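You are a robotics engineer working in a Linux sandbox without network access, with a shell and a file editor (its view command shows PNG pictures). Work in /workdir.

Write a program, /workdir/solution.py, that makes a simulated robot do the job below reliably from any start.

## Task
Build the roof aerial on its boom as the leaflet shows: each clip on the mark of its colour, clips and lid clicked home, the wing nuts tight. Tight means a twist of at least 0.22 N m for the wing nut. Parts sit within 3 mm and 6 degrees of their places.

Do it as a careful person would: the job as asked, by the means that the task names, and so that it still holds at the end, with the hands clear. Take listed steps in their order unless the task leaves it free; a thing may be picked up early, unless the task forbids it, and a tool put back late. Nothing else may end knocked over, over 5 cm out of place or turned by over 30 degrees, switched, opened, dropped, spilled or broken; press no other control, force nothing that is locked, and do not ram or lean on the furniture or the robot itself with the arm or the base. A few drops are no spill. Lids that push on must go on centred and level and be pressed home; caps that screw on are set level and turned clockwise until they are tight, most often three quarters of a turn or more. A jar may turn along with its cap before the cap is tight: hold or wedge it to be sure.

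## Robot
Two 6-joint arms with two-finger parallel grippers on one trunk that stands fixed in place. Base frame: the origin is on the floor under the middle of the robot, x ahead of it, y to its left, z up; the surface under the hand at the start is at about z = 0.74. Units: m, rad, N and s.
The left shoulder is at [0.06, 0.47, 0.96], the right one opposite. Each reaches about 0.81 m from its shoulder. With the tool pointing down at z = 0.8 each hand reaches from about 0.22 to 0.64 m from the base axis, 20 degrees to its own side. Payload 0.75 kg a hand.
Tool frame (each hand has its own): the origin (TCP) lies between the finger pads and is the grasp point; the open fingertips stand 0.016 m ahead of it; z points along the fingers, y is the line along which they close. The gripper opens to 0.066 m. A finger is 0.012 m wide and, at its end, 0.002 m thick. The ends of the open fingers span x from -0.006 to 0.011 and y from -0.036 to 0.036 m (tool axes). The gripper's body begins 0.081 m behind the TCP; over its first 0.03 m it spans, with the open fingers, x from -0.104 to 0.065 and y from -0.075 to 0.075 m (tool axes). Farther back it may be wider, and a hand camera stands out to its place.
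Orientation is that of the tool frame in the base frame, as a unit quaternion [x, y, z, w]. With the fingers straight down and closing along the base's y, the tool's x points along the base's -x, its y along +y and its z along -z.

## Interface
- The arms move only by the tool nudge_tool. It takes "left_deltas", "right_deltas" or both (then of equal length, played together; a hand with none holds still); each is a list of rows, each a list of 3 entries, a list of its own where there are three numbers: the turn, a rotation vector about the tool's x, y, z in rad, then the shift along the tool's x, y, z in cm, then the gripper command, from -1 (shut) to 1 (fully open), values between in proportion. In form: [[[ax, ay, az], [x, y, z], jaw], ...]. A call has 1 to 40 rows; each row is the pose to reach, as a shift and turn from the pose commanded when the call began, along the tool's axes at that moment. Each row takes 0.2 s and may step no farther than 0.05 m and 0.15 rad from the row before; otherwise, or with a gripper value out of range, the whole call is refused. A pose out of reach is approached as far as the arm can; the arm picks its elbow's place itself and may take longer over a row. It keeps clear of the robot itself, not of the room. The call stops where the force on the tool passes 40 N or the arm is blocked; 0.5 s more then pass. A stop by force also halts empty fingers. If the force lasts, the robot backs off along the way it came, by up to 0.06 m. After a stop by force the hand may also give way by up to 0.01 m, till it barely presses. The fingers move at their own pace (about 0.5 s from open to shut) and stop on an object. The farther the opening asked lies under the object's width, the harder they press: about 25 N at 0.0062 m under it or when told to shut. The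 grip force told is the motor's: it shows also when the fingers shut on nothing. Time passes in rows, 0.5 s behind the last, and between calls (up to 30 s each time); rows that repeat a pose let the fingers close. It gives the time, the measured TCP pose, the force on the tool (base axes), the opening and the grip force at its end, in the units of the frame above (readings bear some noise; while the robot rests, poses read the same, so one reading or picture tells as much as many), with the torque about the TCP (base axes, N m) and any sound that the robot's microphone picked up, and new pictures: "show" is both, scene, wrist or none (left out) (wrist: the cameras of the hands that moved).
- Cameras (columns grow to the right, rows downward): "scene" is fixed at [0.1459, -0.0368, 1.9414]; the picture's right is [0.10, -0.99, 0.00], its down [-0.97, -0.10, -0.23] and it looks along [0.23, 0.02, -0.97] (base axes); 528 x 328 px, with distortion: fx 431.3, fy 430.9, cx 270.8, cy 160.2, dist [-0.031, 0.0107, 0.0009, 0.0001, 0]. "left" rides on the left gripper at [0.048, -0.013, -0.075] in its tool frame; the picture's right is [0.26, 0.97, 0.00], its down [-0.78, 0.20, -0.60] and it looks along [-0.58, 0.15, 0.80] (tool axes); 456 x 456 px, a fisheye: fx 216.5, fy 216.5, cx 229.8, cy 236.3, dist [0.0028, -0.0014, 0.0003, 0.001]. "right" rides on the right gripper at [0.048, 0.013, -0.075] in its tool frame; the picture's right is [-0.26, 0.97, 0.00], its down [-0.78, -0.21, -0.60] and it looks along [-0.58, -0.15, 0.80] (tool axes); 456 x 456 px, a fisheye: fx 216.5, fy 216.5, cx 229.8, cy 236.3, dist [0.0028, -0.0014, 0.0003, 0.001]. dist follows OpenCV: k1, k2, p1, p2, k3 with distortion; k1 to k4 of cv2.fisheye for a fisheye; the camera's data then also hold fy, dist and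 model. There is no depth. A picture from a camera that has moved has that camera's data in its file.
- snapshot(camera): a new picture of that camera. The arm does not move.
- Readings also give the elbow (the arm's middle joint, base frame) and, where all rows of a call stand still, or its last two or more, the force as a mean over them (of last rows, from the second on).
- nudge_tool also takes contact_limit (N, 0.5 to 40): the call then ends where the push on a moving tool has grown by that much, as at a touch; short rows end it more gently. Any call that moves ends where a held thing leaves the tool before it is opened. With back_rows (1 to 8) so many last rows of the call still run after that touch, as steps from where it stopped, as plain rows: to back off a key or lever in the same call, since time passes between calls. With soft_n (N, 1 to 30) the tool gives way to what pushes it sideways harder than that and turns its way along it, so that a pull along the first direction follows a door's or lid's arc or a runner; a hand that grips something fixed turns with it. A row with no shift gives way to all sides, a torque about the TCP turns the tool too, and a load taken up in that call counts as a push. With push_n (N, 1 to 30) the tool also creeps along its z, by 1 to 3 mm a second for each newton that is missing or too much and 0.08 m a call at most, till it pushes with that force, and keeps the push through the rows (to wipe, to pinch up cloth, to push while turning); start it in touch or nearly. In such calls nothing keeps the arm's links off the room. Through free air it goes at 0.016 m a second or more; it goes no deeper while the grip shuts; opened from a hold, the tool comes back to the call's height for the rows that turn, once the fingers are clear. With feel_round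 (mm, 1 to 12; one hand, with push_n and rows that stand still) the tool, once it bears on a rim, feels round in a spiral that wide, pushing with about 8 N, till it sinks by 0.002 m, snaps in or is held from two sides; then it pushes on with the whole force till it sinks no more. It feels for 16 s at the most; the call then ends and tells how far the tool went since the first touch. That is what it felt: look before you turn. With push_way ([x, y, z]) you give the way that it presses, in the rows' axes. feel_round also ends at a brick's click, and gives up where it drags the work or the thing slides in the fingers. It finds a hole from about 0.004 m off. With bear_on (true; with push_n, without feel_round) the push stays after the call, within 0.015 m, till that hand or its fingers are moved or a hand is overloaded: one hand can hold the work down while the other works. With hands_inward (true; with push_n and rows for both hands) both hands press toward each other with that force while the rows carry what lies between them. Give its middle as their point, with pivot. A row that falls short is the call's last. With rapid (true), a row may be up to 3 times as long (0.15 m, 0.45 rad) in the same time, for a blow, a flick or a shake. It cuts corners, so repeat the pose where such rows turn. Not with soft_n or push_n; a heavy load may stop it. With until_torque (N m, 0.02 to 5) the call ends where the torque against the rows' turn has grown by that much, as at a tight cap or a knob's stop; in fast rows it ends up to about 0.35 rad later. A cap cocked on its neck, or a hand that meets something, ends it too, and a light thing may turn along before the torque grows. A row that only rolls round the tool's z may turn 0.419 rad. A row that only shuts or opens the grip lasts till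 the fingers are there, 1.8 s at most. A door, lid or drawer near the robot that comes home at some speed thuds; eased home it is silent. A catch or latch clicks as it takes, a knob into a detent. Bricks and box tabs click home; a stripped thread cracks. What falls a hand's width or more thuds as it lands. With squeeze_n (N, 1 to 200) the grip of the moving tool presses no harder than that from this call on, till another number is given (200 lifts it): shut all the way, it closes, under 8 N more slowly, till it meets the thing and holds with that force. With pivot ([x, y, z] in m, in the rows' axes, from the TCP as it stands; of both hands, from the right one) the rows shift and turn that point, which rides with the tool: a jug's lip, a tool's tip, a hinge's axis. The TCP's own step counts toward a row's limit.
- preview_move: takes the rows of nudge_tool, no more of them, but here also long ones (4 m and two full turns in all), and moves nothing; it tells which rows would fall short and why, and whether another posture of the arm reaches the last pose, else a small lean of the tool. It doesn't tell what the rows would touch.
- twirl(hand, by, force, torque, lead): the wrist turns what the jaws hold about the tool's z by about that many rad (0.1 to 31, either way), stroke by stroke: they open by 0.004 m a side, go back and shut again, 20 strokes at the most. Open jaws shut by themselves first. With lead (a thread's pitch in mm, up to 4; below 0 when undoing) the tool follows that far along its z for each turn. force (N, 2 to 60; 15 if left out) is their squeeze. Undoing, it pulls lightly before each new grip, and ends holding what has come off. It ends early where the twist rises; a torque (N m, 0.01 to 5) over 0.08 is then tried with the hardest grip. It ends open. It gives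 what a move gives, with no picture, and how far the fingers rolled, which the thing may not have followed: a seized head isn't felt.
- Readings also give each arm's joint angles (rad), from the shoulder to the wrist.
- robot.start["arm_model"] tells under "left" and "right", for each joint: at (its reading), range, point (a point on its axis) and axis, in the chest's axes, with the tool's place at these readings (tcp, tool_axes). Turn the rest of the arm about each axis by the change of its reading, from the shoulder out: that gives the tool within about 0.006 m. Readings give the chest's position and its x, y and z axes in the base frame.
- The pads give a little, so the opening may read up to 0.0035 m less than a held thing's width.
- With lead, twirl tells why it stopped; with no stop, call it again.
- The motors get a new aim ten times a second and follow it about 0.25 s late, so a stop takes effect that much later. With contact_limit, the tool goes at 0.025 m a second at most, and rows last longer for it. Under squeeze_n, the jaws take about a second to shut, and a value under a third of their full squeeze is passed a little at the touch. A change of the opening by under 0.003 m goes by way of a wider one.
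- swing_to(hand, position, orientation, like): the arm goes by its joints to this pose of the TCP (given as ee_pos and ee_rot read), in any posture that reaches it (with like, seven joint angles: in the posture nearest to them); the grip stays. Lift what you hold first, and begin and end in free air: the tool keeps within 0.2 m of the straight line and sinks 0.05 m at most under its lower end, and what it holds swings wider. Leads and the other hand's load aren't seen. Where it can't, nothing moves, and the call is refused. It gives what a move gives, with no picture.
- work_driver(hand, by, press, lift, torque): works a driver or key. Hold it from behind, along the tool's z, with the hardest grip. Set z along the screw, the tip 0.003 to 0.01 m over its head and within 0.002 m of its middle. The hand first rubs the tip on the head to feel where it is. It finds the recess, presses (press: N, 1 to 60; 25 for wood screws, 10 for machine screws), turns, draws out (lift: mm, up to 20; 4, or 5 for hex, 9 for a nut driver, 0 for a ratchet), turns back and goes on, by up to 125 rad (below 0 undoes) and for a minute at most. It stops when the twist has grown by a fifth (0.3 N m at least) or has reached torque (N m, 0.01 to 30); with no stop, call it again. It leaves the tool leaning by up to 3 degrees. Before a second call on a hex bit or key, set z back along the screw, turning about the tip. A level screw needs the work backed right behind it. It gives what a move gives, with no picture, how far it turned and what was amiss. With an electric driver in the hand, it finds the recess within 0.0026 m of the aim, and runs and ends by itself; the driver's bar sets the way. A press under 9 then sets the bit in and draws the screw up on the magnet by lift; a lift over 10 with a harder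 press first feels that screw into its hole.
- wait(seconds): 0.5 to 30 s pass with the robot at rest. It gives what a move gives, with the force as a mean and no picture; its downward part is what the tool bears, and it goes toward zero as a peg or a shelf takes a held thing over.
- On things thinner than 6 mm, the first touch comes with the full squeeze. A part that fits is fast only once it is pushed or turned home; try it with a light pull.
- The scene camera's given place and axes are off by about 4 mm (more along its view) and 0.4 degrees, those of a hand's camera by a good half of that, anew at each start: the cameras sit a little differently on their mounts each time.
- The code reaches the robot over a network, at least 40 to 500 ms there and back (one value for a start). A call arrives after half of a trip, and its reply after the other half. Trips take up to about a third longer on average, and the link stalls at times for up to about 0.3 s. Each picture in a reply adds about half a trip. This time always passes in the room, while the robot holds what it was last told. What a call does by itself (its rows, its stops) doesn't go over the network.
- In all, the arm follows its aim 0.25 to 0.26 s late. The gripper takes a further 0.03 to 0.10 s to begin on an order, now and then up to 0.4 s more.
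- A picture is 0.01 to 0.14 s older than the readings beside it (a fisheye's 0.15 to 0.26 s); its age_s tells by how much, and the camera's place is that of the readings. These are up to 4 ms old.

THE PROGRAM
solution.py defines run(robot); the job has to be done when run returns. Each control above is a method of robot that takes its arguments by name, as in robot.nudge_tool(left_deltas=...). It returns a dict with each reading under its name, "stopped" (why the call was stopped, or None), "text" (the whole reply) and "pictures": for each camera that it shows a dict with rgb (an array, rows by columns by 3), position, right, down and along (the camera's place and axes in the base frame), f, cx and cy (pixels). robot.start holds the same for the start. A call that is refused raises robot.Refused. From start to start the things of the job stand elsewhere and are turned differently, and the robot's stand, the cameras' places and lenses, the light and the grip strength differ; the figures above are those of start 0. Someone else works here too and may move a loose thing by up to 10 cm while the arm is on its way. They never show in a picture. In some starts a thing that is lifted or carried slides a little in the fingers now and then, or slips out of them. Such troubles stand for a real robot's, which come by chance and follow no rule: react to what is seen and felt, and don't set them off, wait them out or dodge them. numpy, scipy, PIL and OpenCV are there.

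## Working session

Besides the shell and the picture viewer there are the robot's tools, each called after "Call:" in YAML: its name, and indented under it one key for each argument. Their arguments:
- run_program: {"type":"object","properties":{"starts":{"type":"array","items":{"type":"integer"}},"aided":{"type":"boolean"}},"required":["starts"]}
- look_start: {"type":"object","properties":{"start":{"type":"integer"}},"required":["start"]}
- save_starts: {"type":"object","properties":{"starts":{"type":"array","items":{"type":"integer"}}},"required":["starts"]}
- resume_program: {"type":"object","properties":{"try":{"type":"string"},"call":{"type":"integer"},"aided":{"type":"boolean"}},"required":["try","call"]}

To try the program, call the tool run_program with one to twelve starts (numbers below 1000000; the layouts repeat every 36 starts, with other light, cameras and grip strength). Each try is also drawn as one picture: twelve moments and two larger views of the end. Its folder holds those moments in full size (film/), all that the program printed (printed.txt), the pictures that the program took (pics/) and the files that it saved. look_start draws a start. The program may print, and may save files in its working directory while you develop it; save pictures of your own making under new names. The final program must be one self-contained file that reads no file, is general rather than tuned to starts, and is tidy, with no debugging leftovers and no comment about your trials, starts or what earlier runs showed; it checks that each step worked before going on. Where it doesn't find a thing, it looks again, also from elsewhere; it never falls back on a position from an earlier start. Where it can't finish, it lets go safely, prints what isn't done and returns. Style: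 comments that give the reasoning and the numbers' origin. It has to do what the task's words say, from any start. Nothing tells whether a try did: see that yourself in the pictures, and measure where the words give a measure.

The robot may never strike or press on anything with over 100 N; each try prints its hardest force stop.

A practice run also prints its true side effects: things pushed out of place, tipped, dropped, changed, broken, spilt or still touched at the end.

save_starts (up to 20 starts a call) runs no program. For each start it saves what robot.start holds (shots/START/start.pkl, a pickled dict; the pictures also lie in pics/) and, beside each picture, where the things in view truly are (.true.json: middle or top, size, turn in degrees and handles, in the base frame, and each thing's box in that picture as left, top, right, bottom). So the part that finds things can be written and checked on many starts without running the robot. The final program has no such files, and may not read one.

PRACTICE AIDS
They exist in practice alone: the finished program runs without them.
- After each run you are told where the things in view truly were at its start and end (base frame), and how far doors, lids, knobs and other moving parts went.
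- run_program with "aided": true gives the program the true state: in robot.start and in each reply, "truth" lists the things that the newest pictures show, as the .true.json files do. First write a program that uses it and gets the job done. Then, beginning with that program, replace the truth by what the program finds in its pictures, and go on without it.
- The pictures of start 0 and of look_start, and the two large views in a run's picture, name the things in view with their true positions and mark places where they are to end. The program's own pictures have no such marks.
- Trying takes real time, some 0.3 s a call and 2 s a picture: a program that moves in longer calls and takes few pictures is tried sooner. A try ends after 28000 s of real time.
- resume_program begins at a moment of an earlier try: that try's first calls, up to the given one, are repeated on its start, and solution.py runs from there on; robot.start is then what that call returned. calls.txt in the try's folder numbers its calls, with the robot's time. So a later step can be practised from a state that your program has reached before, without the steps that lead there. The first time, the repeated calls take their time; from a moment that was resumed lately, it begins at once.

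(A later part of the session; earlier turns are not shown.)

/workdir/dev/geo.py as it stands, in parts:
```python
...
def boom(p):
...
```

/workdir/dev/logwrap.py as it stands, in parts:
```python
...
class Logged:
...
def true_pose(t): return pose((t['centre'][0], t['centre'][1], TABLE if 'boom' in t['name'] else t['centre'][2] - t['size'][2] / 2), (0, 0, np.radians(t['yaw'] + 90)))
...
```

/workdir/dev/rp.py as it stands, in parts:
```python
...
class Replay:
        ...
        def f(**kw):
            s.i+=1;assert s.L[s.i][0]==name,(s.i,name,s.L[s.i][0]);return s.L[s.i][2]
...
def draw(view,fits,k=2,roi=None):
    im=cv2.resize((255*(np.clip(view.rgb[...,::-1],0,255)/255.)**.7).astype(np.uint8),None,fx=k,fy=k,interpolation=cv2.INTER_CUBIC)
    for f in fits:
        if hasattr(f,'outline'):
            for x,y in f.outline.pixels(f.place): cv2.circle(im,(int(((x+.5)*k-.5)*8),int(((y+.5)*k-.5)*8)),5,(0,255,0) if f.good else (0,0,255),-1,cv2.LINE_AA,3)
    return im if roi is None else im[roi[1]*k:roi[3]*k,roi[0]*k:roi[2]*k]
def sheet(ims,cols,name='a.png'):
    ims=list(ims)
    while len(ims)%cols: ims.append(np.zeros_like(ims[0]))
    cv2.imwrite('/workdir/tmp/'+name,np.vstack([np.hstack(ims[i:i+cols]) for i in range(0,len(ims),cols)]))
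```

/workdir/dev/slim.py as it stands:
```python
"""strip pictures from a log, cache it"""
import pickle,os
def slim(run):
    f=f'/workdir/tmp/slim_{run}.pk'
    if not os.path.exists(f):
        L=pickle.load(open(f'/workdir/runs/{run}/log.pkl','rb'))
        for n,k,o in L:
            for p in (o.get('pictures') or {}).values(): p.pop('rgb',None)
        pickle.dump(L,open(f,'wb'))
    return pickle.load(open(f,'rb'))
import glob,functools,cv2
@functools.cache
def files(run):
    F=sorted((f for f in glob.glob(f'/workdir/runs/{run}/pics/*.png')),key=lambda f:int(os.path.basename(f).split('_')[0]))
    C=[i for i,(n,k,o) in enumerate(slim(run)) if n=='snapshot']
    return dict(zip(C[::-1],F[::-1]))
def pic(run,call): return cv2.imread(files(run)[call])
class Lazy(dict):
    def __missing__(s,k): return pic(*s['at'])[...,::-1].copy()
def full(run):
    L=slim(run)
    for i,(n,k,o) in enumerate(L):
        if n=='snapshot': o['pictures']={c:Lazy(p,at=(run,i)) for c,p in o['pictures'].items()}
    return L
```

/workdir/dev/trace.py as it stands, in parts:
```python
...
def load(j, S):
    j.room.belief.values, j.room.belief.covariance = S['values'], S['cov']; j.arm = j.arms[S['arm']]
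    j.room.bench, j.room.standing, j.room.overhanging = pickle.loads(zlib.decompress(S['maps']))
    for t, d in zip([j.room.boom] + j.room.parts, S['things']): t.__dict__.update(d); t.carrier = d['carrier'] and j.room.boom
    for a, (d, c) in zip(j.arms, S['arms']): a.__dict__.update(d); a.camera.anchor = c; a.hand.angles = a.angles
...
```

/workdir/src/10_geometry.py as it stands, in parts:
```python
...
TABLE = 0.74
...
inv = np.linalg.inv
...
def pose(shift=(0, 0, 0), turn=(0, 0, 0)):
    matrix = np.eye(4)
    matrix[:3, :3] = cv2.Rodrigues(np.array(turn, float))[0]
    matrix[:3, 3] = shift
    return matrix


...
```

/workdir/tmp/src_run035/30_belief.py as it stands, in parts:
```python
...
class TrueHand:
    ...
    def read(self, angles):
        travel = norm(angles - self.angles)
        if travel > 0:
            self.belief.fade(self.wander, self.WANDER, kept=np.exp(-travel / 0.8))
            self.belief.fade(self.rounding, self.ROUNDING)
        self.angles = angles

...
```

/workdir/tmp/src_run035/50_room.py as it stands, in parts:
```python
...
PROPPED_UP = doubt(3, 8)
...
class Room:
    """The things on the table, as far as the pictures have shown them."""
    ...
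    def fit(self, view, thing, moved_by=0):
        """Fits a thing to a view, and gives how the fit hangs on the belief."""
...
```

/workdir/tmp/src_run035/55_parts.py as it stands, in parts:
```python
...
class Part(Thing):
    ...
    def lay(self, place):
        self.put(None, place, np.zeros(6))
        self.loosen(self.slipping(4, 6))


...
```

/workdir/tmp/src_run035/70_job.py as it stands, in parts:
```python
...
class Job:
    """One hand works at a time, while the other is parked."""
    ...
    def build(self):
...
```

```bash
cd /workdir && cat src/60_plan.py; cat dev/t20.py dev/t21.py dev/chk.py dev/mk.sh
```

```text
# ---------------------------------------------------------------- room to move

# Joint limits (rad) a little inside the true ones, and off the stretched elbow and wrist.
LOWEST = np.array([-2.0, -1.0, 0.45, -2.4, 0.22, -2.9])
HIGHEST = np.array([2.0, 1.205, 2.6, 2.4, 2.0, 2.9])
EASE = np.array([0.1, 0.075, 0.25, 0.8, 0.2, 0.15])


def strain(angles):
    """0 for an easy posture, rising to 1 at a joint's limit, and infinite beyond."""
    slack = (np.minimum(angles - LOWEST, HIGHEST - angles) / EASE).min(-1)
    return np.where(slack >= 0, np.maximum(1 - slack, 0) + 0.03 * abs(angles[..., 5]), np.inf)


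def cage(solid, counts):
    """Points on the skin of a solid that is lofted between two rectangles."""
    low, high, _ = solid
    shares = np.mgrid[tuple(slice(0, 1, count * 1j) for count in counts)].reshape(3, -1).T
    u, v, w = shares[(shares % 1 == 0).any(1)].T[..., None]
    corners = low + w[..., None] * (high - low)
    return corners[:, 0] + u * (corners[:, 1] - corners[:, 0]) + v * (corners[:, 3] - corners[:, 0])


@functools.cache
def finger_points(opening):
    sections = (-3, 8.5, 0, 2, 16), (-26, 26, 5, 26, -42), (-21, 21, 5, 28, -76)
    return np.vstack([cage(solid, (4, 3, levels)) for solid, levels
                      in zip(finger_solids(opening, sections, 'finger'), (10, 3) * 2)])


# The fingers' rail, the brackets on both sides of it, and the wrist. They fill the spans
# that the task gives; their shape is as the other hand's camera shows it.
BODY_POINTS = np.vstack([cage(box(*span, 'body'), counts) for span, counts in (
    ((-22, 22, -75, 75, -115, -78), (3, 9, 3)), ((36, 65, -26, 26, -110, -76), (3, 4, 3)),
    ((-118, -36, -26, 26, -158, -99), (5, 4, 4)), ((-38, 38, -38, 38, -245, -140), (3, 3, 4)))])


class Terrain:
    """Height maps of the table, with some things left out or as if they were fitted."""

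    def __init__(self, room, without=(), fitted=()):
        kit = np.zeros_like(room.standing)
        placed = [(thing, thing.pose) for thing in room.things() if thing not in without]
        for thing, place in placed + [(part, room.boom.pose @ part.seats[0]) for part in fitted]:
            skin = apply(place, thing.skin)
            np.maximum.at(kit, cells(skin), np.float32(skin[:, 2] - TABLE))
        # A lying part can pass under the boom and under all that is fitted to it.
        self.low = np.maximum(room.standing, kit * (kit < 45 * MM))
        self.tall = np.max([room.standing, room.overhanging, kit], axis=0)
        self.roofs, self.bench = widened(self.tall * (self.tall > self.low), 4 * MM), room.bench
        self.by_margin = {}

    def padded(self, margin):
        if margin not in self.by_margin:
            tall = widened(self.tall, margin)
            self.by_margin[margin] = np.where(tall > 0, tall + margin, max(margin - 6 * MM, 0))
        return self.by_margin[margin]

    def covers(self, points):
        return (points[:, 2] - TABLE < self.roofs[cells(points)] - 25 * MM).any()

    def hits(self, poses, points, margin):
        """For each pose, whether any of the points that it carries is within the margin."""
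        moved = (poses[:, :3, :3] @ points.T + poses[:, :3, 3:]).transpose(0, 2, 1)
        return (moved[..., 2] - TABLE < self.padded(margin)[cells(moved)]).any(1)

    def hits_hand(self, poses, opening, margin):
        # The body's points lie farther apart, so they get more margin.
        return (self.hits(poses, finger_points(round(opening, 3)), margin)
                | self.hits(poses, BODY_POINTS, min(4 * margin, margin + 8 * MM)))

    def route(self, arm, target):
        """Joint waypoints to a pose: up and back from both ends as far as needs be."""
        def length(first, second):
            return int(norm((first - second) * SWEEP) / 0.012) + 2

        def toll(first, second):
            way = np.linspace(first, second, length(first, second))
            poses = np.array([arm.hand.pose_at(angles) for angles in way])
            # What slips out of the fingers should fall on the table, not beside it.
            cost = len(way) + 5 * bool(arm.held) * np.sum(~self.bench[cells(poses[:, :3, 3])])
            for margin, price in ((0, 1000), (4 * MM, 100), (16 * MM, 10)):
                hit = self.hits_hand(poses, max(arm.opening, arm.asked_opening), margin)
                if arm.held:
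                    hit |= self.hits(poses @ arm.held.local, arm.held.cloud, margin)
                cost += price * hit.sum()
            return cost

        def gates(end):
            place = arm.hand.pose_at(end)
            shifts = itertools.product((0, -0.04, -0.1, -0.2), [0], (0, 0.03, 0.07, 0.12))
            options = [arm.hand.angles_for(pose(shift) @ place) for shift in shifts if any(shift)]
            options += [end - (0, up, 0, 0, 0, 0) for up in (0.1, 0.2, 0.35)]
            return [(0, end)] + [(toll(end, gate), gate) for gate in options
                                 if np.isfinite(strain(gate))]

        goal = arm.hand.angles_for(target)
        if np.isnan(goal).any():
            raise Setback('out of reach')
        least, best = np.inf, None
        pairs = itertools.product(gates(arm.angles), gates(goal))
        for (leave, first), (enter, second) in sorted(pairs, key=lambda p: p[0][0] + p[1][0]):
            if (leave + length(first, second) + enter < least
                    and (cost := leave + toll(first, second) + enter) < least):
                least, best = cost, [first, second, goal]
        return best


# About how far a radian of each joint sweeps the hand or what it holds.
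SWEEP = np.array([0.6, 0.6, 0.4, 0.2, 0.2, 0.15])


# ---------------------------------------------------------------- planning a part's way

Take = collections.namedtuple('Take', 'cost arm grip way_out')
Drop = collections.namedtuple('Drop', 'cost place seat')
NO_TAKE, NO_DROP = Take(np.inf, None, None, None), Drop(np.inf, None, None)


class Planner:
    """Chooses the hand and the grip for a part, and where that grip can bring it."""

    def __init__(self, room, arms, part, without=(), fitted=()):
        self.room, self.arms, self.part = room, arms, part
        self.terrain = Terrain(room, (part, *without), fitted)

    def effort(self, arm, grip, places):
        """The cost of holding the part at each of these places; infinite where it can't be."""
        poses = places @ grip.pose
        costs = np.maximum(*(strain(arm.hand.rough_angles(raised(poses, up))) for up in (0, 0.045)))
        for margin, price in ((0, np.inf), (2 * MM, 2), (6 * MM, 0.5)):
            left = np.flatnonzero(np.isfinite(costs))
            if len(left):
                hit = self.terrain.hits_hand(poses[left], grip.width + FINGER_ROOM, margin)
                costs[left[hit]] += price
        return costs

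    def ways_out(self):
        """Paths that slide the part to where it can be lifted, the shortest first."""
        here, cloud = self.part.pose, self.part.cloud
        if self.part.carrier or not self.terrain.covers(apply(here, cloud)):
            return [here[None]]
        middle, ways = pose(here[:3, 3]), []
        for turn, heading in itertools.product((0, 0.6, -0.6), np.arange(24) * np.pi / 12):
            for length in np.arange(0.02, 0.2, 0.01):
                step = np.array([length * np.cos(heading), length * np.sin(heading), 0, 0, 0, turn])
                end = nudged(middle, step * (1 - 6 * MM / length)) @ inv(middle) @ here
                if not self.terrain.covers(apply(end, cloud)):
                    steps = np.linspace(0, step, int(length / 0.008) + 2)
                    way = raised([nudged(middle, by) @ inv(middle) @ here for by in steps], 2 * MM)
                    swept = np.vstack([apply(place, cloud) for place in way[1:]])
                    if (swept[:, 2] - TABLE > self.terrain.low[cells(swept)]).all():
                        ways.append((length + 0.1 * abs(turn), np.concatenate([[here], way])))
                    break
        return [way for _, way in sorted(ways, key=lambda pair: pair[0])[:10]]

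    def takes(self, grip):
        """How each hand can get the part free with this grip."""
        hand = self.part.pose @ grip.pose
        for arm in self.arms:
            if hand[2, 2] < -0.4 and np.isfinite(self.effort(arm, grip, self.part.pose[None])):
                # Shutting fingers would catch the end of a rod that lies between them.
                cost = grip.cost + 4 * any(self.terrain.hits(hand[None], finger_points(gap), 2 * MM)
                                           for gap in np.arange(0, grip.width, 12 * MM))
                ways = [Take(cost + self.effort(arm, grip, way).max() + 0.08 * (len(way) - 1),
                             arm, grip, way[1:]) for way in self.ways_out]
                yield min(ways, key=lambda take: take.cost, default=NO_TAKE)

    def best_take(self, onward=lambda arm, grip: 0):
        best = NO_TAKE
        for grip in itertools.takewhile(lambda grip: grip.cost < best.cost, self.part.grips):
            for take in self.takes(grip):
                if take.cost < best.cost:
                    take = take._replace(cost=take.cost + onward(take.arm, grip))
                best = min(best, take, key=lambda take: take.cost)
        return best

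    def to_seat(self, arm, grip):
        if not grip.firm:
            return NO_DROP
        places = self.room.boom.pose @ self.part.seats
        # A leaning hand sees less of the seat, and pushes less truly.
        costs = self.effort(arm, grip, places) + 6 * (1 + grip.pose[2, 2])
        return Drop(costs.min(), places[costs.argmin()], self.part.seats[costs.argmin()])

    def spots(self):
        """Bare places for the part, and the cost from each to the seat in one or two grips."""
        free = self.room.bench & (widened(self.terrain.tall, 12 * MM) == 0)
        middles = GRID[::8, ::8][free[::8, ::8]]
        places = []
        for turn in np.arange(12) * np.pi / 12:
            shadow = apply(about_z(turn), self.part.cloud)[:, :2]
            places += [pose((x, y, TABLE), (0, 0, turn + flip)) for flip in (0, np.pi)
                       for x, y in middles[free[cells(middles[:, None] + shadow)].all(1)]]
        places = np.random.default_rng(0).permutation(places)[:600].reshape(-1, 4, 4)
        holds = [(arm, grip) for arm in self.arms for grip in self.part.grips if grip.cost < 0.5]
        costs = np.array([grip.cost + self.effort(arm, grip, places) for arm, grip in holds])
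        seating = np.array([[self.to_seat(arm, grip).cost] for arm, grip in holds])
        relay = (costs + (costs + seating).min(0)).min(1, keepdims=True, initial=np.inf) + 1
        return places, (costs + np.minimum(seating, relay)).min(0)

    def to_table(self, arm, grip):
        """The best bare place, with the part as near to upright as the table lets the hand go."""
        spots, onward = self.spots
        costs = 1 + onward + 0.3 * norm(spots[:, :2, 3] - self.part.pose[:2, 3], axis=1)
        hand = np.vstack([finger_points(round(grip.width + FINGER_ROOM, 3)), BODY_POINTS])
        for cost, lean in self.part.leans:
            fall = max(0.1 * MM - apply(lean @ grip.pose, hand)[:, 2].min(), 0)
            if fall < 5 * MM:
                places = spots @ raised(lean, fall)
                totals = cost + costs + fall / (5 * MM) + self.effort(arm, grip, places)
                if np.isfinite(totals).any():
                    return Drop(totals.min(), places[totals.argmin()], None)
        return NO_DROP

    def onward(self, arm, grip):
        """The seat if the grip serves well there, else the better of seat and table."""
        direct = self.to_seat(arm, grip)
        if direct.cost < 1:
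            return direct
        return min(direct, self.to_table(arm, grip), key=lambda drop: drop.cost)


from t1 import *
# cache the survey up to the reflector
for run in sys.argv[1:]:
    def find(self,part,views,guesses,leeways=()):
        for v in views:
            v.arm.robot=None; v.arm.__dict__.pop('follow',None)
        self.__dict__.pop('observe',None); self.__dict__.pop('likely_places',None)
        look,place=guesses[0]
        T=[t for v in views for t in v.truth if 'reflector' in t['name'] or 'boom' in t['name']]
        self.parts=[part]; part.grips=[]
        pickle.dump((self,part,best_views(views,place)[:6],guesses,T),open(f'/workdir/tmp/rf_{run}.pk','wb')); raise StopIteration
    Room.find=find
    try: perceive(run)
    except StopIteration: pass
from rp import *
ims=[]
for run in sys.argv[1:]:
    room,part,V,g,T=pickle.load(open(f'/workdir/tmp/rf_{run}.pk','rb'))
    b=next(t for t in T if 'boom' in t['name']); t=next(t for t in T if 'refl' in t['name'])
    p=true_pose(t); p[:2,3]+=room.boom.pose[:2,3]-b['centre'][:2]; p[2,3]=TABLE; part.lay(p)
    for v in V[:6]:
        f=room.fit(v,part)[0]; ims.append(draw(v,[f],1)); print('%.2f/%.2f'%(f.support,f.contrast),end=' ')
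sheet(ims,3)
"""replays a logged run from its saved states through the present code, to catch slips of the pen"""
from rp import *
import glob
run=sys.argv[1]; N=sorted(int(f.split('state')[-1][:-3]) for f in glob.glob(f'/workdir/runs/{run}/state*.pk'))
solution.print=lambda *a:0
for n in N[:2]+N[-5:]:
    R=Replay(run); solution.LOG=L=Logged(R); job=Job(L); load(job,pickle.load(open(f'/workdir/runs/{run}/state{n}.pk','rb'))); R.i=n
    job.survey=lambda:0; c=itertools.count(); ts=job.take_stock; job.take_stock=lambda:ts() if next(c)<1 else []
    try: job.build(); print(n,'ok',R.i)
    except AssertionError as e: print(n,'diverged',e)
#!/bin/bash
# mk.sh [experiment]: dev build with logging
cd /workdir; cat src/[0-9]*.py $(for f in "$@"; do echo dev/$f.py; done) dev/logwrap.py > solution.py; python3 -c "import ast;ast.parse(open('solution.py').read())"
```

```bash
cd /workdir/dev && cat > t22.py <<'EOF'
from rp import *
for run in sys.argv[1:]:
    room,part,V,g,T=pickle.load(open(f'/workdir/tmp/rf_{run}.pk','rb'))
    b=next(t for t in T if 'boom' in t['name']); t=next(t for t in T if 'refl' in t['name'])
    p=true_pose(t); p[:2,3]+=room.boom.pose[:2,3]-b['centre'][:2]; p[2,3]=TABLE
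    place=g[0][1]; print(run,'true shift',(inv(place)@p)[:2,3])
    xs=np.arange(-0.14,0.15,0.01); M=[]
    for x in xs:
        part.lay(place@pose((x,0,0)))
        F=[room.fit(v,part,0)[0] for v in V]
        M.append([f.support+f.contrast/2 for f in F])
    M=np.array(M)
    for n in (3,4,5,6):
        m=np.convolve(M[:,:n].sum(1),(1,2,3,2,1))[2:-2]/9
        print(n,'best %.2f'%xs[m.argmax()],' '.join('%.2f'%v for v in m))
EOF
python3 t22.py 030_start86 035_start76; ls /workdir/runs | tail -40; cat t1.py
```

```text
030_start86 true shift [0.1 0. ]
3 best 0.09 1.24 1.92 2.38 2.61 2.72 2.79 2.81 2.78 2.73 2.69 2.67 2.67 2.69 2.74 2.78 2.85 2.92 3.02 3.11 3.21 3.32 3.45 3.55 3.59 3.56 3.46 3.26 3.05 2.57 1.87
4 best 0.09 1.48 2.26 2.78 3.05 3.20 3.32 3.39 3.41 3.41 3.40 3.39 3.39 3.43 3.50 3.59 3.70 3.83 4.00 4.15 4.29 4.42 4.55 4.65 4.68 4.62 4.47 4.23 3.97 3.37 2.46
5 best 0.09 1.89 2.82 3.45 3.78 4.02 4.21 4.35 4.42 4.47 4.48 4.48 4.47 4.48 4.53 4.59 4.70 4.84 5.02 5.18 5.35 5.49 5.64 5.73 5.74 5.65 5.49 5.23 4.95 4.21 3.08
6 best 0.09 1.89 2.82 3.45 3.78 4.02 4.21 4.35 4.42 4.47 4.48 4.61 4.86 5.25 5.53 5.67 5.71 5.78 5.94 6.11 6.30 6.46 6.61 6.71 6.74 6.66 6.48 6.23 5.96 5.14 3.78
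035_start76 true shift [-0.  0.]
3 best -0.04 0.76 1.48 2.41 3.02 3.37 3.45 3.51 3.58 3.65 3.70 3.71 3.67 3.64 3.63 3.64 3.63 3.56 3.41 3.27 3.16 3.09 3.02 2.95 2.89 2.85 2.81 2.76 2.69 2.34 1.72
4 best 0.00 1.43 2.37 3.41 4.01 4.35 4.41 4.46 4.53 4.60 4.67 4.72 4.74 4.77 4.80 4.83 4.81 4.71 4.54 4.37 4.25 4.17 4.13 4.09 4.08 4.06 4.00 3.89 3.78 3.28 2.43
5 best 0.01 1.99 3.12 4.25 4.84 5.16 5.20 5.25 5.31 5.40 5.48 5.56 5.66 5.82 6.00 6.13 6.15 6.02 5.68 5.19 4.64 4.30 4.13 4.09 4.08 4.06 4.00 3.89 3.78 3.28 2.43
6 best 0.01 2.49 3.79 5.03 5.64 5.99 6.06 6.15 6.25 6.39 6.53 6.68 6.86 7.07 7.29 7.44 7.45 7.29 6.87 6.32 5.74 5.37 5.17 5.11 5.06 5.00 4.90 4.77 4.65 4.06 3.01
027_start66
027_start69
028_start58
029_start58
030_start66
030_start72
030_start75
030_start78
030_start79
030_start81
030_start86
031_start86
031_start91
031_start93
031_start95
031_start97
031_start98
031_start99
032_start86
033_start65
033_start67
033_start68
033_start70
033_start71
033_start83
033_start89
034_start65
034_start67
034_start68
034_start70
034_start71
034_start83
034_start89
035_start73
035_start74
035_start76
035_start77
035_start80
035_start82
035_start90
from rp import *
def views_of(run,job):
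    V=[];arms=job.arms
    for n,k,o in arms[0].robot.L[1:]:
        if n=='snapshot':
            (h,p),=o['pictures'].items()
            if h!='scene':V.append(View(arms[h=='right'],p));V[-1].truth=o.get('truth',[])
        else:
            for a in arms:a.take_readings(o);a.hand.read(a.angles)
        if len(V)==16: break
    return V
def perceive(run):
    robot=Replay(run);job=Job(robot);room=job.room;V=views_of(run,job);T={}
    for v in V:
        for t in v.truth: T[t['name'],tuple(np.round(t['centre'],2))]=t
    T=list(T.values()) or truth0(int(run.split('start')[1])%36)
    it=iter(V);solution.lookouts=lambda a:[np.eye(4) for v in V if v.arm is a];job.view_from=lambda *a:next(it)
    for a in job.arms:a.follow=lambda *a:0
    S=collections.defaultdict(list);ob=room.observe;lp=room.likely_places;H={}
    def observe(v,ths,*a):
        r=ob(v,ths,*a)
        for t,f in r.items():S[t].append((f.support,f.contrast))
        return r
    def likely(t,*a):
        r=lp(t,*a);H[t]=[s for s,_ in r];return r
    room.observe=observe;room.likely_places=likely
    t0=time.time();job.survey();b=room.boom
    pickle.dump({t.name:(S[t][-4:],H[t],t.found) for t in room.parts},open('/workdir/tmp/sv_%s.pk'%run,'wb'))
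    def er(th):
        try: return err(th,T)-e
        except ValueError: return np.zeros(3)
    e=err(b,T);print(run,'%.0fs'%(time.time()-t0),e,[(th.name,th.found,er(th)) for th in room.parts if not th.found or (abs(er(th))>(6,6,6)).any()],flush=True)
    return job,V,T
if __name__=='__main__':
    for r in sys.argv[1:]: perceive(r)
```

```bash
cd /workdir/dev && cat rp.py | head -120; cat pv.py; grep -n -i "strap" ../runs/035_start80/printed.txt | head -80
```

```text
import os;os.environ['OPENBLAS_NUM_THREADS']='1'
import sys,json;sys.path[:0]=[os.environ.get('SOL','/workdir'),'/workdir/dev']
import solution
from solution import *
from slim import full,slim
from cam import things as truth0
class Replay:
    class Refused(Exception): pass
    def __init__(s,run): s.L=full(run);s.start=s.L[0][2];s.i=0
    def __getattr__(s,name):
        def f(**kw):
            s.i+=1;assert s.L[s.i][0]==name,(s.i,name,s.L[s.i][0]);return s.L[s.i][2]
        return f
def err(th,T):
    c=[true_pose(t) for t in T if th.name.rstrip(' 123') in t['name']];d=min((step_between(p,th.pose) for p in c),key=lambda d:norm(d[:3]))
    return np.r_[min(((th.pose-p)[:2,3] for p in c),key=norm)*1e3,(d[5]/DEGREE+90)%180-90]
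def draw(view,fits,k=2,roi=None):
    im=cv2.resize((255*(np.clip(view.rgb[...,::-1],0,255)/255.)**.7).astype(np.uint8),None,fx=k,fy=k,interpolation=cv2.INTER_CUBIC)
    for f in fits:
        if hasattr(f,'outline'):
            for x,y in f.outline.pixels(f.place): cv2.circle(im,(int(((x+.5)*k-.5)*8),int(((y+.5)*k-.5)*8)),5,(0,255,0) if f.good else (0,0,255),-1,cv2.LINE_AA,3)
    return im if roi is None else im[roi[1]*k:roi[3]*k,roi[0]*k:roi[2]*k]
def sheet(ims,cols,name='a.png'):
    ims=list(ims)
    while len(ims)%cols: ims.append(np.zeros_like(ims[0]))
    cv2.imwrite('/workdir/tmp/'+name,np.vstack([np.hstack(ims[i:i+cols]) for i in range(0,len(ims),cols)]))
"""pv.py roi k RUN:call ... -> tmp/a.png"""
import sys,glob,cv2,numpy as np
from slim import *
x0,y0,x1,y1=eval(sys.argv[1]);k=float(sys.argv[2]);I=[]
for a in sys.argv[3:]:
    if ':' in a: run,a=a.split(':');run=run.replace('_','_start')
    f=files(run)[int(a)]
    im=cv2.resize((255*(cv2.imread(f)[y0:y1,x0:x1]/255.)**.7).astype(np.uint8),None,fx=k,fy=k,interpolation=cv2.INTER_CUBIC);cv2.putText(im,a,(4,16),0,.6,(0,255,255),2);I.append(im)
c=max(1,min(len(I),1500//I[0].shape[1]))
while len(I)%c:I.append(I[0]*0)
cv2.imwrite('/workdir/tmp/a.png',np.vstack([np.hstack(I[i:i+c]) for i in range(0,len(I),c)]))
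2:Trying the strap again: it slipped out of the fingers.
3:Trying the strap again: it slipped out of the fingers.
```

```bash
cd /workdir/dev && ls ../runs/035_start80 | head; cat trace.py | head -90; cat lg.py
```

```text
calls.txt
film
film.png
log.pkl
pics
printed.txt
solution.py
state1094.pk
state120.pk
state141.pk


# ---- dev only: trace
TR = []
def say(*a):
    if 'LOG' not in globals(): return
    TR.append('%d ' % (BASE + len(LOG.log) - 1) + ' '.join(str(x) for x in a))
    if type(LOG.r).__name__ == 'Replay': print(TR[-1])
    else: open('trace.txt', 'a').write(TR[-1] + '\n')
BASE = 0
def truly(job, th):
    if 'LOG' not in globals(): return
    T = LOG.log[-1][2].get('truth') or []
    c = apply(th.pose, (th.shape.low + th.shape.high) / 2)
    t = min((t for t in T if t['name'].endswith(th.name.rstrip(' 123'))), key=lambda t: norm(t['centre'] - c), default=None)
    b = next((t for t in LOG.truth if 'boom' in t['name']), None)
    if not t or not b: return ''
    e = apply(inv(job.room.boom.pose), c); r = apply(inv(true_pose(b)), np.array(t['centre']))
    return 'true %s %s/%s err %s %.0f/%.0f' % ((r * 1e3).round(), t['yaw'], t['tilt'], (e - r) * 1e3, (np.arctan2(th.pose[1, 0], th.pose[0, 0]) / DEGREE - t['yaw']) % 180 - 90, np.arccos(min(1, th.pose[2, 2])) / DEGREE)
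def wrap(cls, name, before=None, after=None):
    f = getattr(cls, name)
    def g(*a, **k):
        if before: before(*a, **k)
        try: r = f(*a, **k)
        except (Setback, DeadEnd) as e:
            if name in ('move', 'build', 'regrip'): say('!!!', name, e)
            raise
        if after: after(r, *a, **k)
        return r
    setattr(cls, name, g)
FITS = {}
def save(j, *a):
    if type(LOG.r).__name__ == 'Replay': return
    def plain(f): return dict(carrier=f.carrier and ('boom' if f.carrier is j.room.boom else 'hand'), anchor=f.anchor, found=f.found, fitted=getattr(f, 'fitted', 0))
    pickle.dump(dict(values=j.room.belief.values, cov=j.room.belief.covariance, things=[plain(t) for t in [j.room.boom] + j.room.parts], arm=j.arms.index(j.arm),
        maps=zlib.compress(pickle.dumps((j.room.bench, j.room.standing, j.room.overhanging))), arms=[({k: getattr(a, k) for k in ('angles', 'ways', 'asked_opening', 'opening', 'wood_hues')}, a.camera.anchor) for a in j.arms]), open('state%d.pk' % (BASE + len(LOG.log) - 1), 'wb'))
def load(j, S):
    j.room.belief.values, j.room.belief.covariance = S['values'], S['cov']; j.arm = j.arms[S['arm']]
    j.room.bench, j.room.standing, j.room.overhanging = pickle.loads(zlib.decompress(S['maps']))
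    for t, d in zip([j.room.boom] + j.room.parts, S['things']): t.__dict__.update(d); t.carrier = d['carrier'] and j.room.boom
    for a, (d, c) in zip(j.arms, S['arms']): a.__dict__.update(d); a.camera.anchor = c; a.hand.angles = a.angles
import zlib
wrap(Room, "observe", after=lambda r, *a, **k: FITS.update(r))
wrap(Room, 'find', after=lambda r, room, th, v, *x: (not r or len(v) < 16) and say('find', th.name, r, len(v), th.pose[:3, 3] * 1e3, 'tilt %.0f' % np.degrees(np.arccos(min(1, th.pose[2, 2])))))
wrap(Job, 'seek', before=lambda j, p: say('seek', p.name), after=lambda r, j, p: say('  sought', truly(j, p)))
wrap(Job, 'free_hand', before=lambda j: say('free_hand', j.arm.held and j.arm.held.name))
wrap(Arm, 'roll', after=lambda r, a, ang, *x, **k: ang > 0 and say('  roll %.2f w%.1f at %.2f tz %.2f Fz %.0f z %.1f' % (ang, a.opening * 1e3, a.rolled, a.torque[2], a.force[2], a.hand.pose[2, 3] * 1e3)))
wrap(Job, 'next_move', before=save)
wrap(Job, 'build')
wrap(Job, 'regrip')
wrap(Job, 'move', before=lambda j, p, t, c: say('== t%.0f' % LOG.last('clock'), p.name, t.arm.name, 'tilt %.0f w%.0f firm %d slide %d cost %.1f' % (np.degrees(np.arccos(-t.grip.pose[2, 2])), t.grip.width * 1e3, t.grip.firm, len(t.way_out), t.cost), 'seat' if c.seat is not None else 'table %s lean %.0f' % (c.place[:2, 3] * 1e3, np.degrees(np.arccos(min(1, c.place[2, 2]))))))
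wrap(Job, 'look', after=lambda r, j, p, *d: say('  look' if r else '  BADLOOK', 'held' if j.arm.held else 'free', 'w%.1f' % (j.arm.opening * 1e3), 'boom %.2f part %.2f %.2f' % (FITS[j.room.boom].support, FITS[p].support, FITS[p].contrast), truly(j, p), 'off %s' % (np.array(j.off_seat(p)) / (MM, MM, DEGREE)) if j.off_seat(p)[0] < .02 else ''))
wrap(Arm, 'rub', before=lambda a, s: say('  rub', s * 1e3, 'z %.1f' % (a.hand.pose[2, 3] * 1e3), a.force), after=lambda r, a, s: say('  rubbed z %.1f' % (a.hand.pose[2, 3] * 1e3), a.force))
wrap(Job, 'press', after=lambda r, j, p, s: say('  press', r, 'click', j.arm.clicked, 'Fz', [o[j.arm.name + '_contact_force'][2] for n, k, o in LOG.log[-6:] if n == 'nudge_tool'], np.array(j.off_seat(p)) / (MM, MM, DEGREE)))
wrap(Job, 'thumb', after=lambda r, j, p: say('  thumb', j.arm.clicked, [o[j.arm.name + '_contact_force'][2] for n, k, o in LOG.log[-10:-3]]))
wrap(Job, 'screw', after=lambda r, j, p: say('  tight', [o[j.arm.name + '_torque'][2] for n, k, o in LOG.log[-8:]]))
wrap(Arm, 'play', after=lambda r, a, *x, **k: (r or LOG.log[-1][2].get('heard')) and say('  *', LOG.log[-1][2].get('heard'), (r or '')[:80]))
from slim import *
import numpy as np,sys
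np.set_printoptions(suppress=True,precision=1,linewidth=200)
L=slim(sys.argv[1].replace('_','_start'))
for i in range(int(sys.argv[2]),int(sys.argv[3])+1):
    n,k,o=L[i]
    if n=='snapshot': print(i,'snap');continue
    h='left' if 'left_deltas' in k else 'right';R=k[h+'_deltas']
    print(i,len(R),'rz%.2f'%R[-1][0][2],np.array(R[-1][1])*10,'j%.0f'%((R[-1][2]+1)*33),'->',np.array(o[h+'_ee_pos'])*1e3,'q6 %.2f w%.1f'%(o[h+'_joint angles'][6],o[h+'_grip_width']*1e3),np.round(o[h+'_contact_force']).astype(int),o[h+'_torque'],o.get('heard') or '',(o['stopped'] or '')[11:18])
```

```bash
cd /workdir/dev && awk '/strap/{f=1} f' ../runs/035_start80/trace.txt | cut -c1-170 | head -90
```

```text
450 == t782 strap left tilt 0 w26 firm 1 slide 0 cost 0.1 seat
452   look free w33.8 boom 0.00 part 0.99 0.57 true [ 70. 496.   7.] 64.0/0 err [-0.9 -0.3  0.9] 1/0 
458   look held w25.1 boom 0.00 part 0.97 0.57 true [ 71. 495.  46.] 64.0/0 err [-0.6 -0.2  0. ] 1/0 
459   * None stopped in row 13 (left hand): the held thing left the tool; the commanded pose 
459 !!! move it slipped out of the fingers
459 free_hand strap
463 seek strap
484 find strap False 3 [544.7 395.2 752.6] tilt 83
490 find strap False 3 [544.2 394.6 753.9] tilt 83
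496 find strap False 3 [545.5 394.8 755.1] tilt 83
502 find strap False 3 [545.6 395.4 754.4] tilt 87
543 find strap False 3 [544.8 395.  752.9] tilt 83
549 find strap False 3 [546.3 393.9 754.7] tilt 83
555 find strap False 3 [544.5 394.7 753.6] tilt 83
561 find strap False 3 [544.1 397.6 751.7] tilt 94
573 find strap False 3 [544.7 402.1 750. ] tilt 110
579 find strap False 3 [545.9 394.8 752.3] tilt 82
585 find strap False 3 [546.8 393.9 754.6] tilt 83
591 find strap False 3 [545.7 397.1 753. ] tilt 90
603 find strap True 3 [546.7 393.3 754.8] tilt 84
603   sought true [ 72. 423.  13.] 25.0/90 err [-1.1 -1.   2.9] -8/84
603 == t1161 strap left tilt 90 w3 firm 0 slide 0 cost 5.3 table [551.6 411.3] lean 40
606   look free w10.9 boom 0.00 part 0.00 0.00 true [ 72. 423.  13.] 25.0/90 err [-1.1 -1.   2.9] -8/84 
619   look held w2.8 boom 0.00 part 0.00 0.00 true [ 72. 420.  52.] 26.0/87 err [-2.9  1.3  2.1] -9/84 
621   look held w2.8 boom 0.00 part 0.00 0.00 true [ 72. 453.  66.] 122.0/41 err [-3.1 -3.2 -0.9] -2/40 
626 seek strap
645 find strap True 3 [517.9 405.2 740. ] tilt 0
645   sought true [ 40. 441.   7.] 100.0/0 err [-1.  -0.2  0.8] 0/0
645 == t1247 strap left tilt 0 w26 firm 1 slide 0 cost 0.1 seat
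648   look free w34.1 boom 0.00 part 0.91 0.71 true [ 40. 441.   7.] 100.0/0 err [-0.7  0.5  0.8] 1/0 
660 !!! move it slipped out of the fingers
660 free_hand strap
661   * None stopped in row 2 (left hand): the held thing left the tool; the commanded pose i
664 seek strap
683 find strap True 3 [521.8 408.8 740. ] tilt 0
683   sought true [ 44. 445.   7.] 87.0/0 err [-1.2 -0.6  0.8] 0/0
683 == t1321 strap left tilt 0 w26 firm 1 slide 0 cost 0.1 seat
686   look free w34.1 boom 0.00 part 0.98 0.71 true [ 44. 445.   7.] 87.0/0 err [-0.4 -0.4  0.8] 1/0 
696   look held w25.1 boom 0.00 part 0.99 0.69 true [ 45. 444.  48.] 87.0/1 err [-1.1  0.2 -0.4] 1/1 
698   look held w25.1 boom 0.00 part 0.99 0.60 true [  3. 224. 103.] 90.0/0 err [0.2 0.4 0.7] 0/0 off [ 4.  32.2  0.5]
703   look held w25.1 boom 0.91 part 0.96 0.57 true [  0. 221.  84.] 90.0/0 err [-0.2  0.8 -0.1] -0/0 off [ 0.2 12.4  0.4]
710   look held w25.1 boom 0.78 part 0.95 0.53 true [  0. 222.  71.] 90.0/0 err [0.1 1.  1.1] -0/1 off [1.  0.6 0.6]
710   press True click False Fz [1.1, 0.2, 2.1, 9.9, 5.5] [1.  0.6 0.6]
715   look free w34.1 boom 0.87 part 0.96 0.46 true [  0. 222.  71.] 90.0/0 err [0.1 0.4 0.5] -0/0 off [ 0.4 -0.   0.3]
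715 == t1369 wing nut 1 left tilt 0 w14 firm 1 slide 0 cost 0.5 seat
718   look free w22.3 boom 0.00 part 0.87 0.60 true [-167.   33.   11.] -31.0/0 err [-1.3  0.   0.2] -0/0 
726   look held w13.0 boom 0.00 part 0.79 0.18 true [-169.   34.   50.] -31.0/2 err [0.7 0.7 0.8] 0/1 
728   look held w13.0 boom 0.85 part 0.83 0.13 true [ -1. 119.  98.] -30.0/2 err [ 0.4  0.4 -0.2] 0/0 off [ 2.6 29.9  0.3]
738   BADLOOK held w13.0 boom 0.96 part 0.78 0.04 true [  0. 122.  78.] -30.0/1 err [-0.5  0.9 -0.4] -0/0 off [1.1 9.7 0.4]
748   look held w13.0 boom 0.96 part 0.77 0.11 true [  0. 122.  81.] -30.0/2 err [-0.2 -0.   0.1] -0/2 off [ 0.3 13.2  2.2]
750   look held w13.0 boom 0.93 part 0.76 0.16 true [  0. 122.  82.] -30.0/1 err [0.3 0.2 0.1] -0/0 off [ 0.4 14.2  0.3]
754   rub [-0.7 -1.3] z 819.8 [-7.1  6.3  9.2]
755   rubbed z 819.8 [ 2.4  0.1 14. ]
757   look held w13.0 boom 0.88 part 0.92 0.13 true [  1. 122.  74.] -30.0/0 err [-0.7  0.1 -0.7] 0/0 off [0.3 5.4 0.3]
757   press True click False Fz [1.8, 8.5, 9.2, 14.0, 3.2] [0.3 5.4 0.3]
758   roll 1.50 w13.0 at 1.68 tz 0.07 Fz 5 z 819.0
769   roll 3.86 w13.0 at 2.40 tz 0.05 Fz 1 z 821.3
781   roll 3.13 w13.0 at 2.39 tz 0.03 Fz 2 z 820.5
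792   roll 3.13 w13.0 at 2.39 tz 0.03 Fz 6 z 818.3
804   roll 3.14 w13.0 at 2.39 tz 0.04 Fz 4 z 819.2
815   roll 3.15 w13.0 at 2.39 tz 0.08 Fz 1 z 818.6
827   roll 3.12 w13.0 at 2.39 tz 0.05 Fz 2 z 817.6
838   roll 3.14 w13.0 at 2.38 tz 0.04 Fz 1 z 819.0
846   roll 3.13 w13.0 at 2.38 tz 0.05 Fz 1 z 818.2
857   roll 3.12 w13.0 at 2.39 tz 0.00 Fz -0 z 816.0
865   roll 3.14 w13.0 at 2.39 tz 0.01 Fz 1 z 817.6
880   roll 3.13 w13.0 at 2.39 tz 0.08 Fz -0 z 818.3
887   * None stopped in row 8 (left hand): the torque grew by the amount asked; the commanded
887   roll 3.13 w13.3 at 0.62 tz -0.03 Fz 3 z 815.9
897   roll 0.10 w13.6 at 0.32 tz -0.04 Fz 1 z 821.2
898   roll 0.10 w13.3 at 0.41 tz 0.00 Fz 6 z 819.4
899   roll 0.10 w13.0 at 0.51 tz 0.06 Fz -0 z 820.0
900   roll 0.10 w13.3 at 0.60 tz 0.23 Fz 1 z 820.6
901   roll 0.10 w13.3 at 0.69 tz 0.39 Fz 3 z 820.0
902   roll 0.10 w13.6 at 0.79 tz 0.41 Fz 0 z 820.6
903   roll 0.10 w14.3 at 0.89 tz 0.44 Fz 3 z 820.6
904   roll 0.10 w14.3 at 0.98 tz 0.54 Fz 1 z 819.8
905   tight [0.0, 0.06, 0.23, 0.39, 0.41, 0.44, 0.54, 0.18]
910   look free w22.0 boom 0.89 part 0.69 0.13 true [  0. 122.  68.] -63.0/0 err [ 0.3 -0.2 -1.7] -13/13 off [ 2.4 -1.3 12.7]
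910 == t1659 wing nut 2 left tilt 0 w14 firm 1 slide 0 cost 0.5 seat
912   look free w22.0 boom 0.00 part 0.78 0.58 true [-131.  181.   11.] 104.0/0 err [-0.9 -0.7  0.3] 0/0 
926   look held w13.0 boom 0.00 part 0.84 0.15 true [-133.  182.   50.] 104.0/1 err [-0.5 -1.3 -0.2] 0/1 
928   look held w13.0 boom 0.92 part 0.89 0.31 true [  0. 180. 109.] 180.0/2 err [ 0.7 -0.1 -0.5] 0/0 off [ 0.8 30.6  0.4]
938   look held w13.0 boom 0.00 part 0.81 0.32 true [ -1. 180.  89.] 180.0/0 err [ 0.5  0.4 -0.5] 0/1 off [ 0.7 10.6  0.8]
943   look held w13.0 boom 0.00 part 0.92 0.22 true [  1. 180.  84.] 179.0/0 err [-0.4  0.3 -1.2] 1/1 off [0.5 4.9 0.8]
943   press True click False Fz [-0.5, 11.0, 15.1, 9.2] [0.5 4.9 0.8]
944   roll 1.50 w13.0 at 1.25 tz 0.06 Fz 5 z 827.4
952   roll 4.30 w13.0 at 2.39 tz 0.07 Fz 4 z 831.0
962   roll 3.13 w13.0 at 2.39 tz 0.04 Fz 1 z 830.2
977   roll 3.13 w13.3 at 2.39 tz 0.04 Fz 6 z 827.4
```

```bash
cd /workdir/dev && cat > t23.py <<'EOF'
"""t23.py RUN state : replay a seek and cache the finds"""
from rp import *
run=sys.argv[1]; n=int(sys.argv[2])
R=Replay(run); solution.LOG=L=Logged(R); job=Job(L); load(job,pickle.load(open(f'/workdir/runs/{run}/state{n}.pk','rb'))); R.i=n
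job.survey=lambda:0
ims=[]; f0=Room.find; k=[0]
def find(self,part,views,guesses,leeways=()):
    r=f0(self,part,views,guesses,leeways)
    for v in views:
        f=self.fit(v,part,PROPPED_UP)[0]; ims.append(draw(v,[f],1)); print('   %.2f/%.2f hidden %s n %s'%(f.support,f.contrast,f.hidden,len(f.outline.points) if hasattr(f,'outline') else None))
    for v in views: v.arm.hand.read(v.arm.angles)
    k[0]+=1
    if k[0]>=int(sys.argv[3]) or r: sheet(ims,3); sys.exit()
    return r
Room.find=find
job.build()
EOF
python3 t23.py 035_start80 450 2
```

```text
0 == t0 strap left tilt 0 w26 firm 1 slide 0 cost 0.1 seat
2   look free w33.8 boom 0.00 part 0.99 0.57 true [ 70. 496.   7.] 64.0/0 err [-0.9 -0.3  0.9] 1/0 
8   look held w25.1 boom 0.00 part 0.97 0.57 true [ 71. 495.  46.] 64.0/0 err [-0.6 -0.2  0. ] 1/0 
9   * None stopped in row 13 (left hand): the held thing left the tool; the commanded pose 
9 !!! move it slipped out of the fingers
Trying the strap again: it slipped out of the fingers.
9 free_hand strap
13 seek strap
34 find strap False 3 [544.7 395.2 752.6] tilt 83
   0.00/0.00 hidden True n None
   0.00/0.00 hidden True n None
   0.74/0.40 hidden False n 184
40 find strap False 3 [544.2 394.6 753.9] tilt 83
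   0.00/0.00 hidden True n None
   0.00/0.00 hidden True n None
   0.82/0.39 hidden False n 125
```

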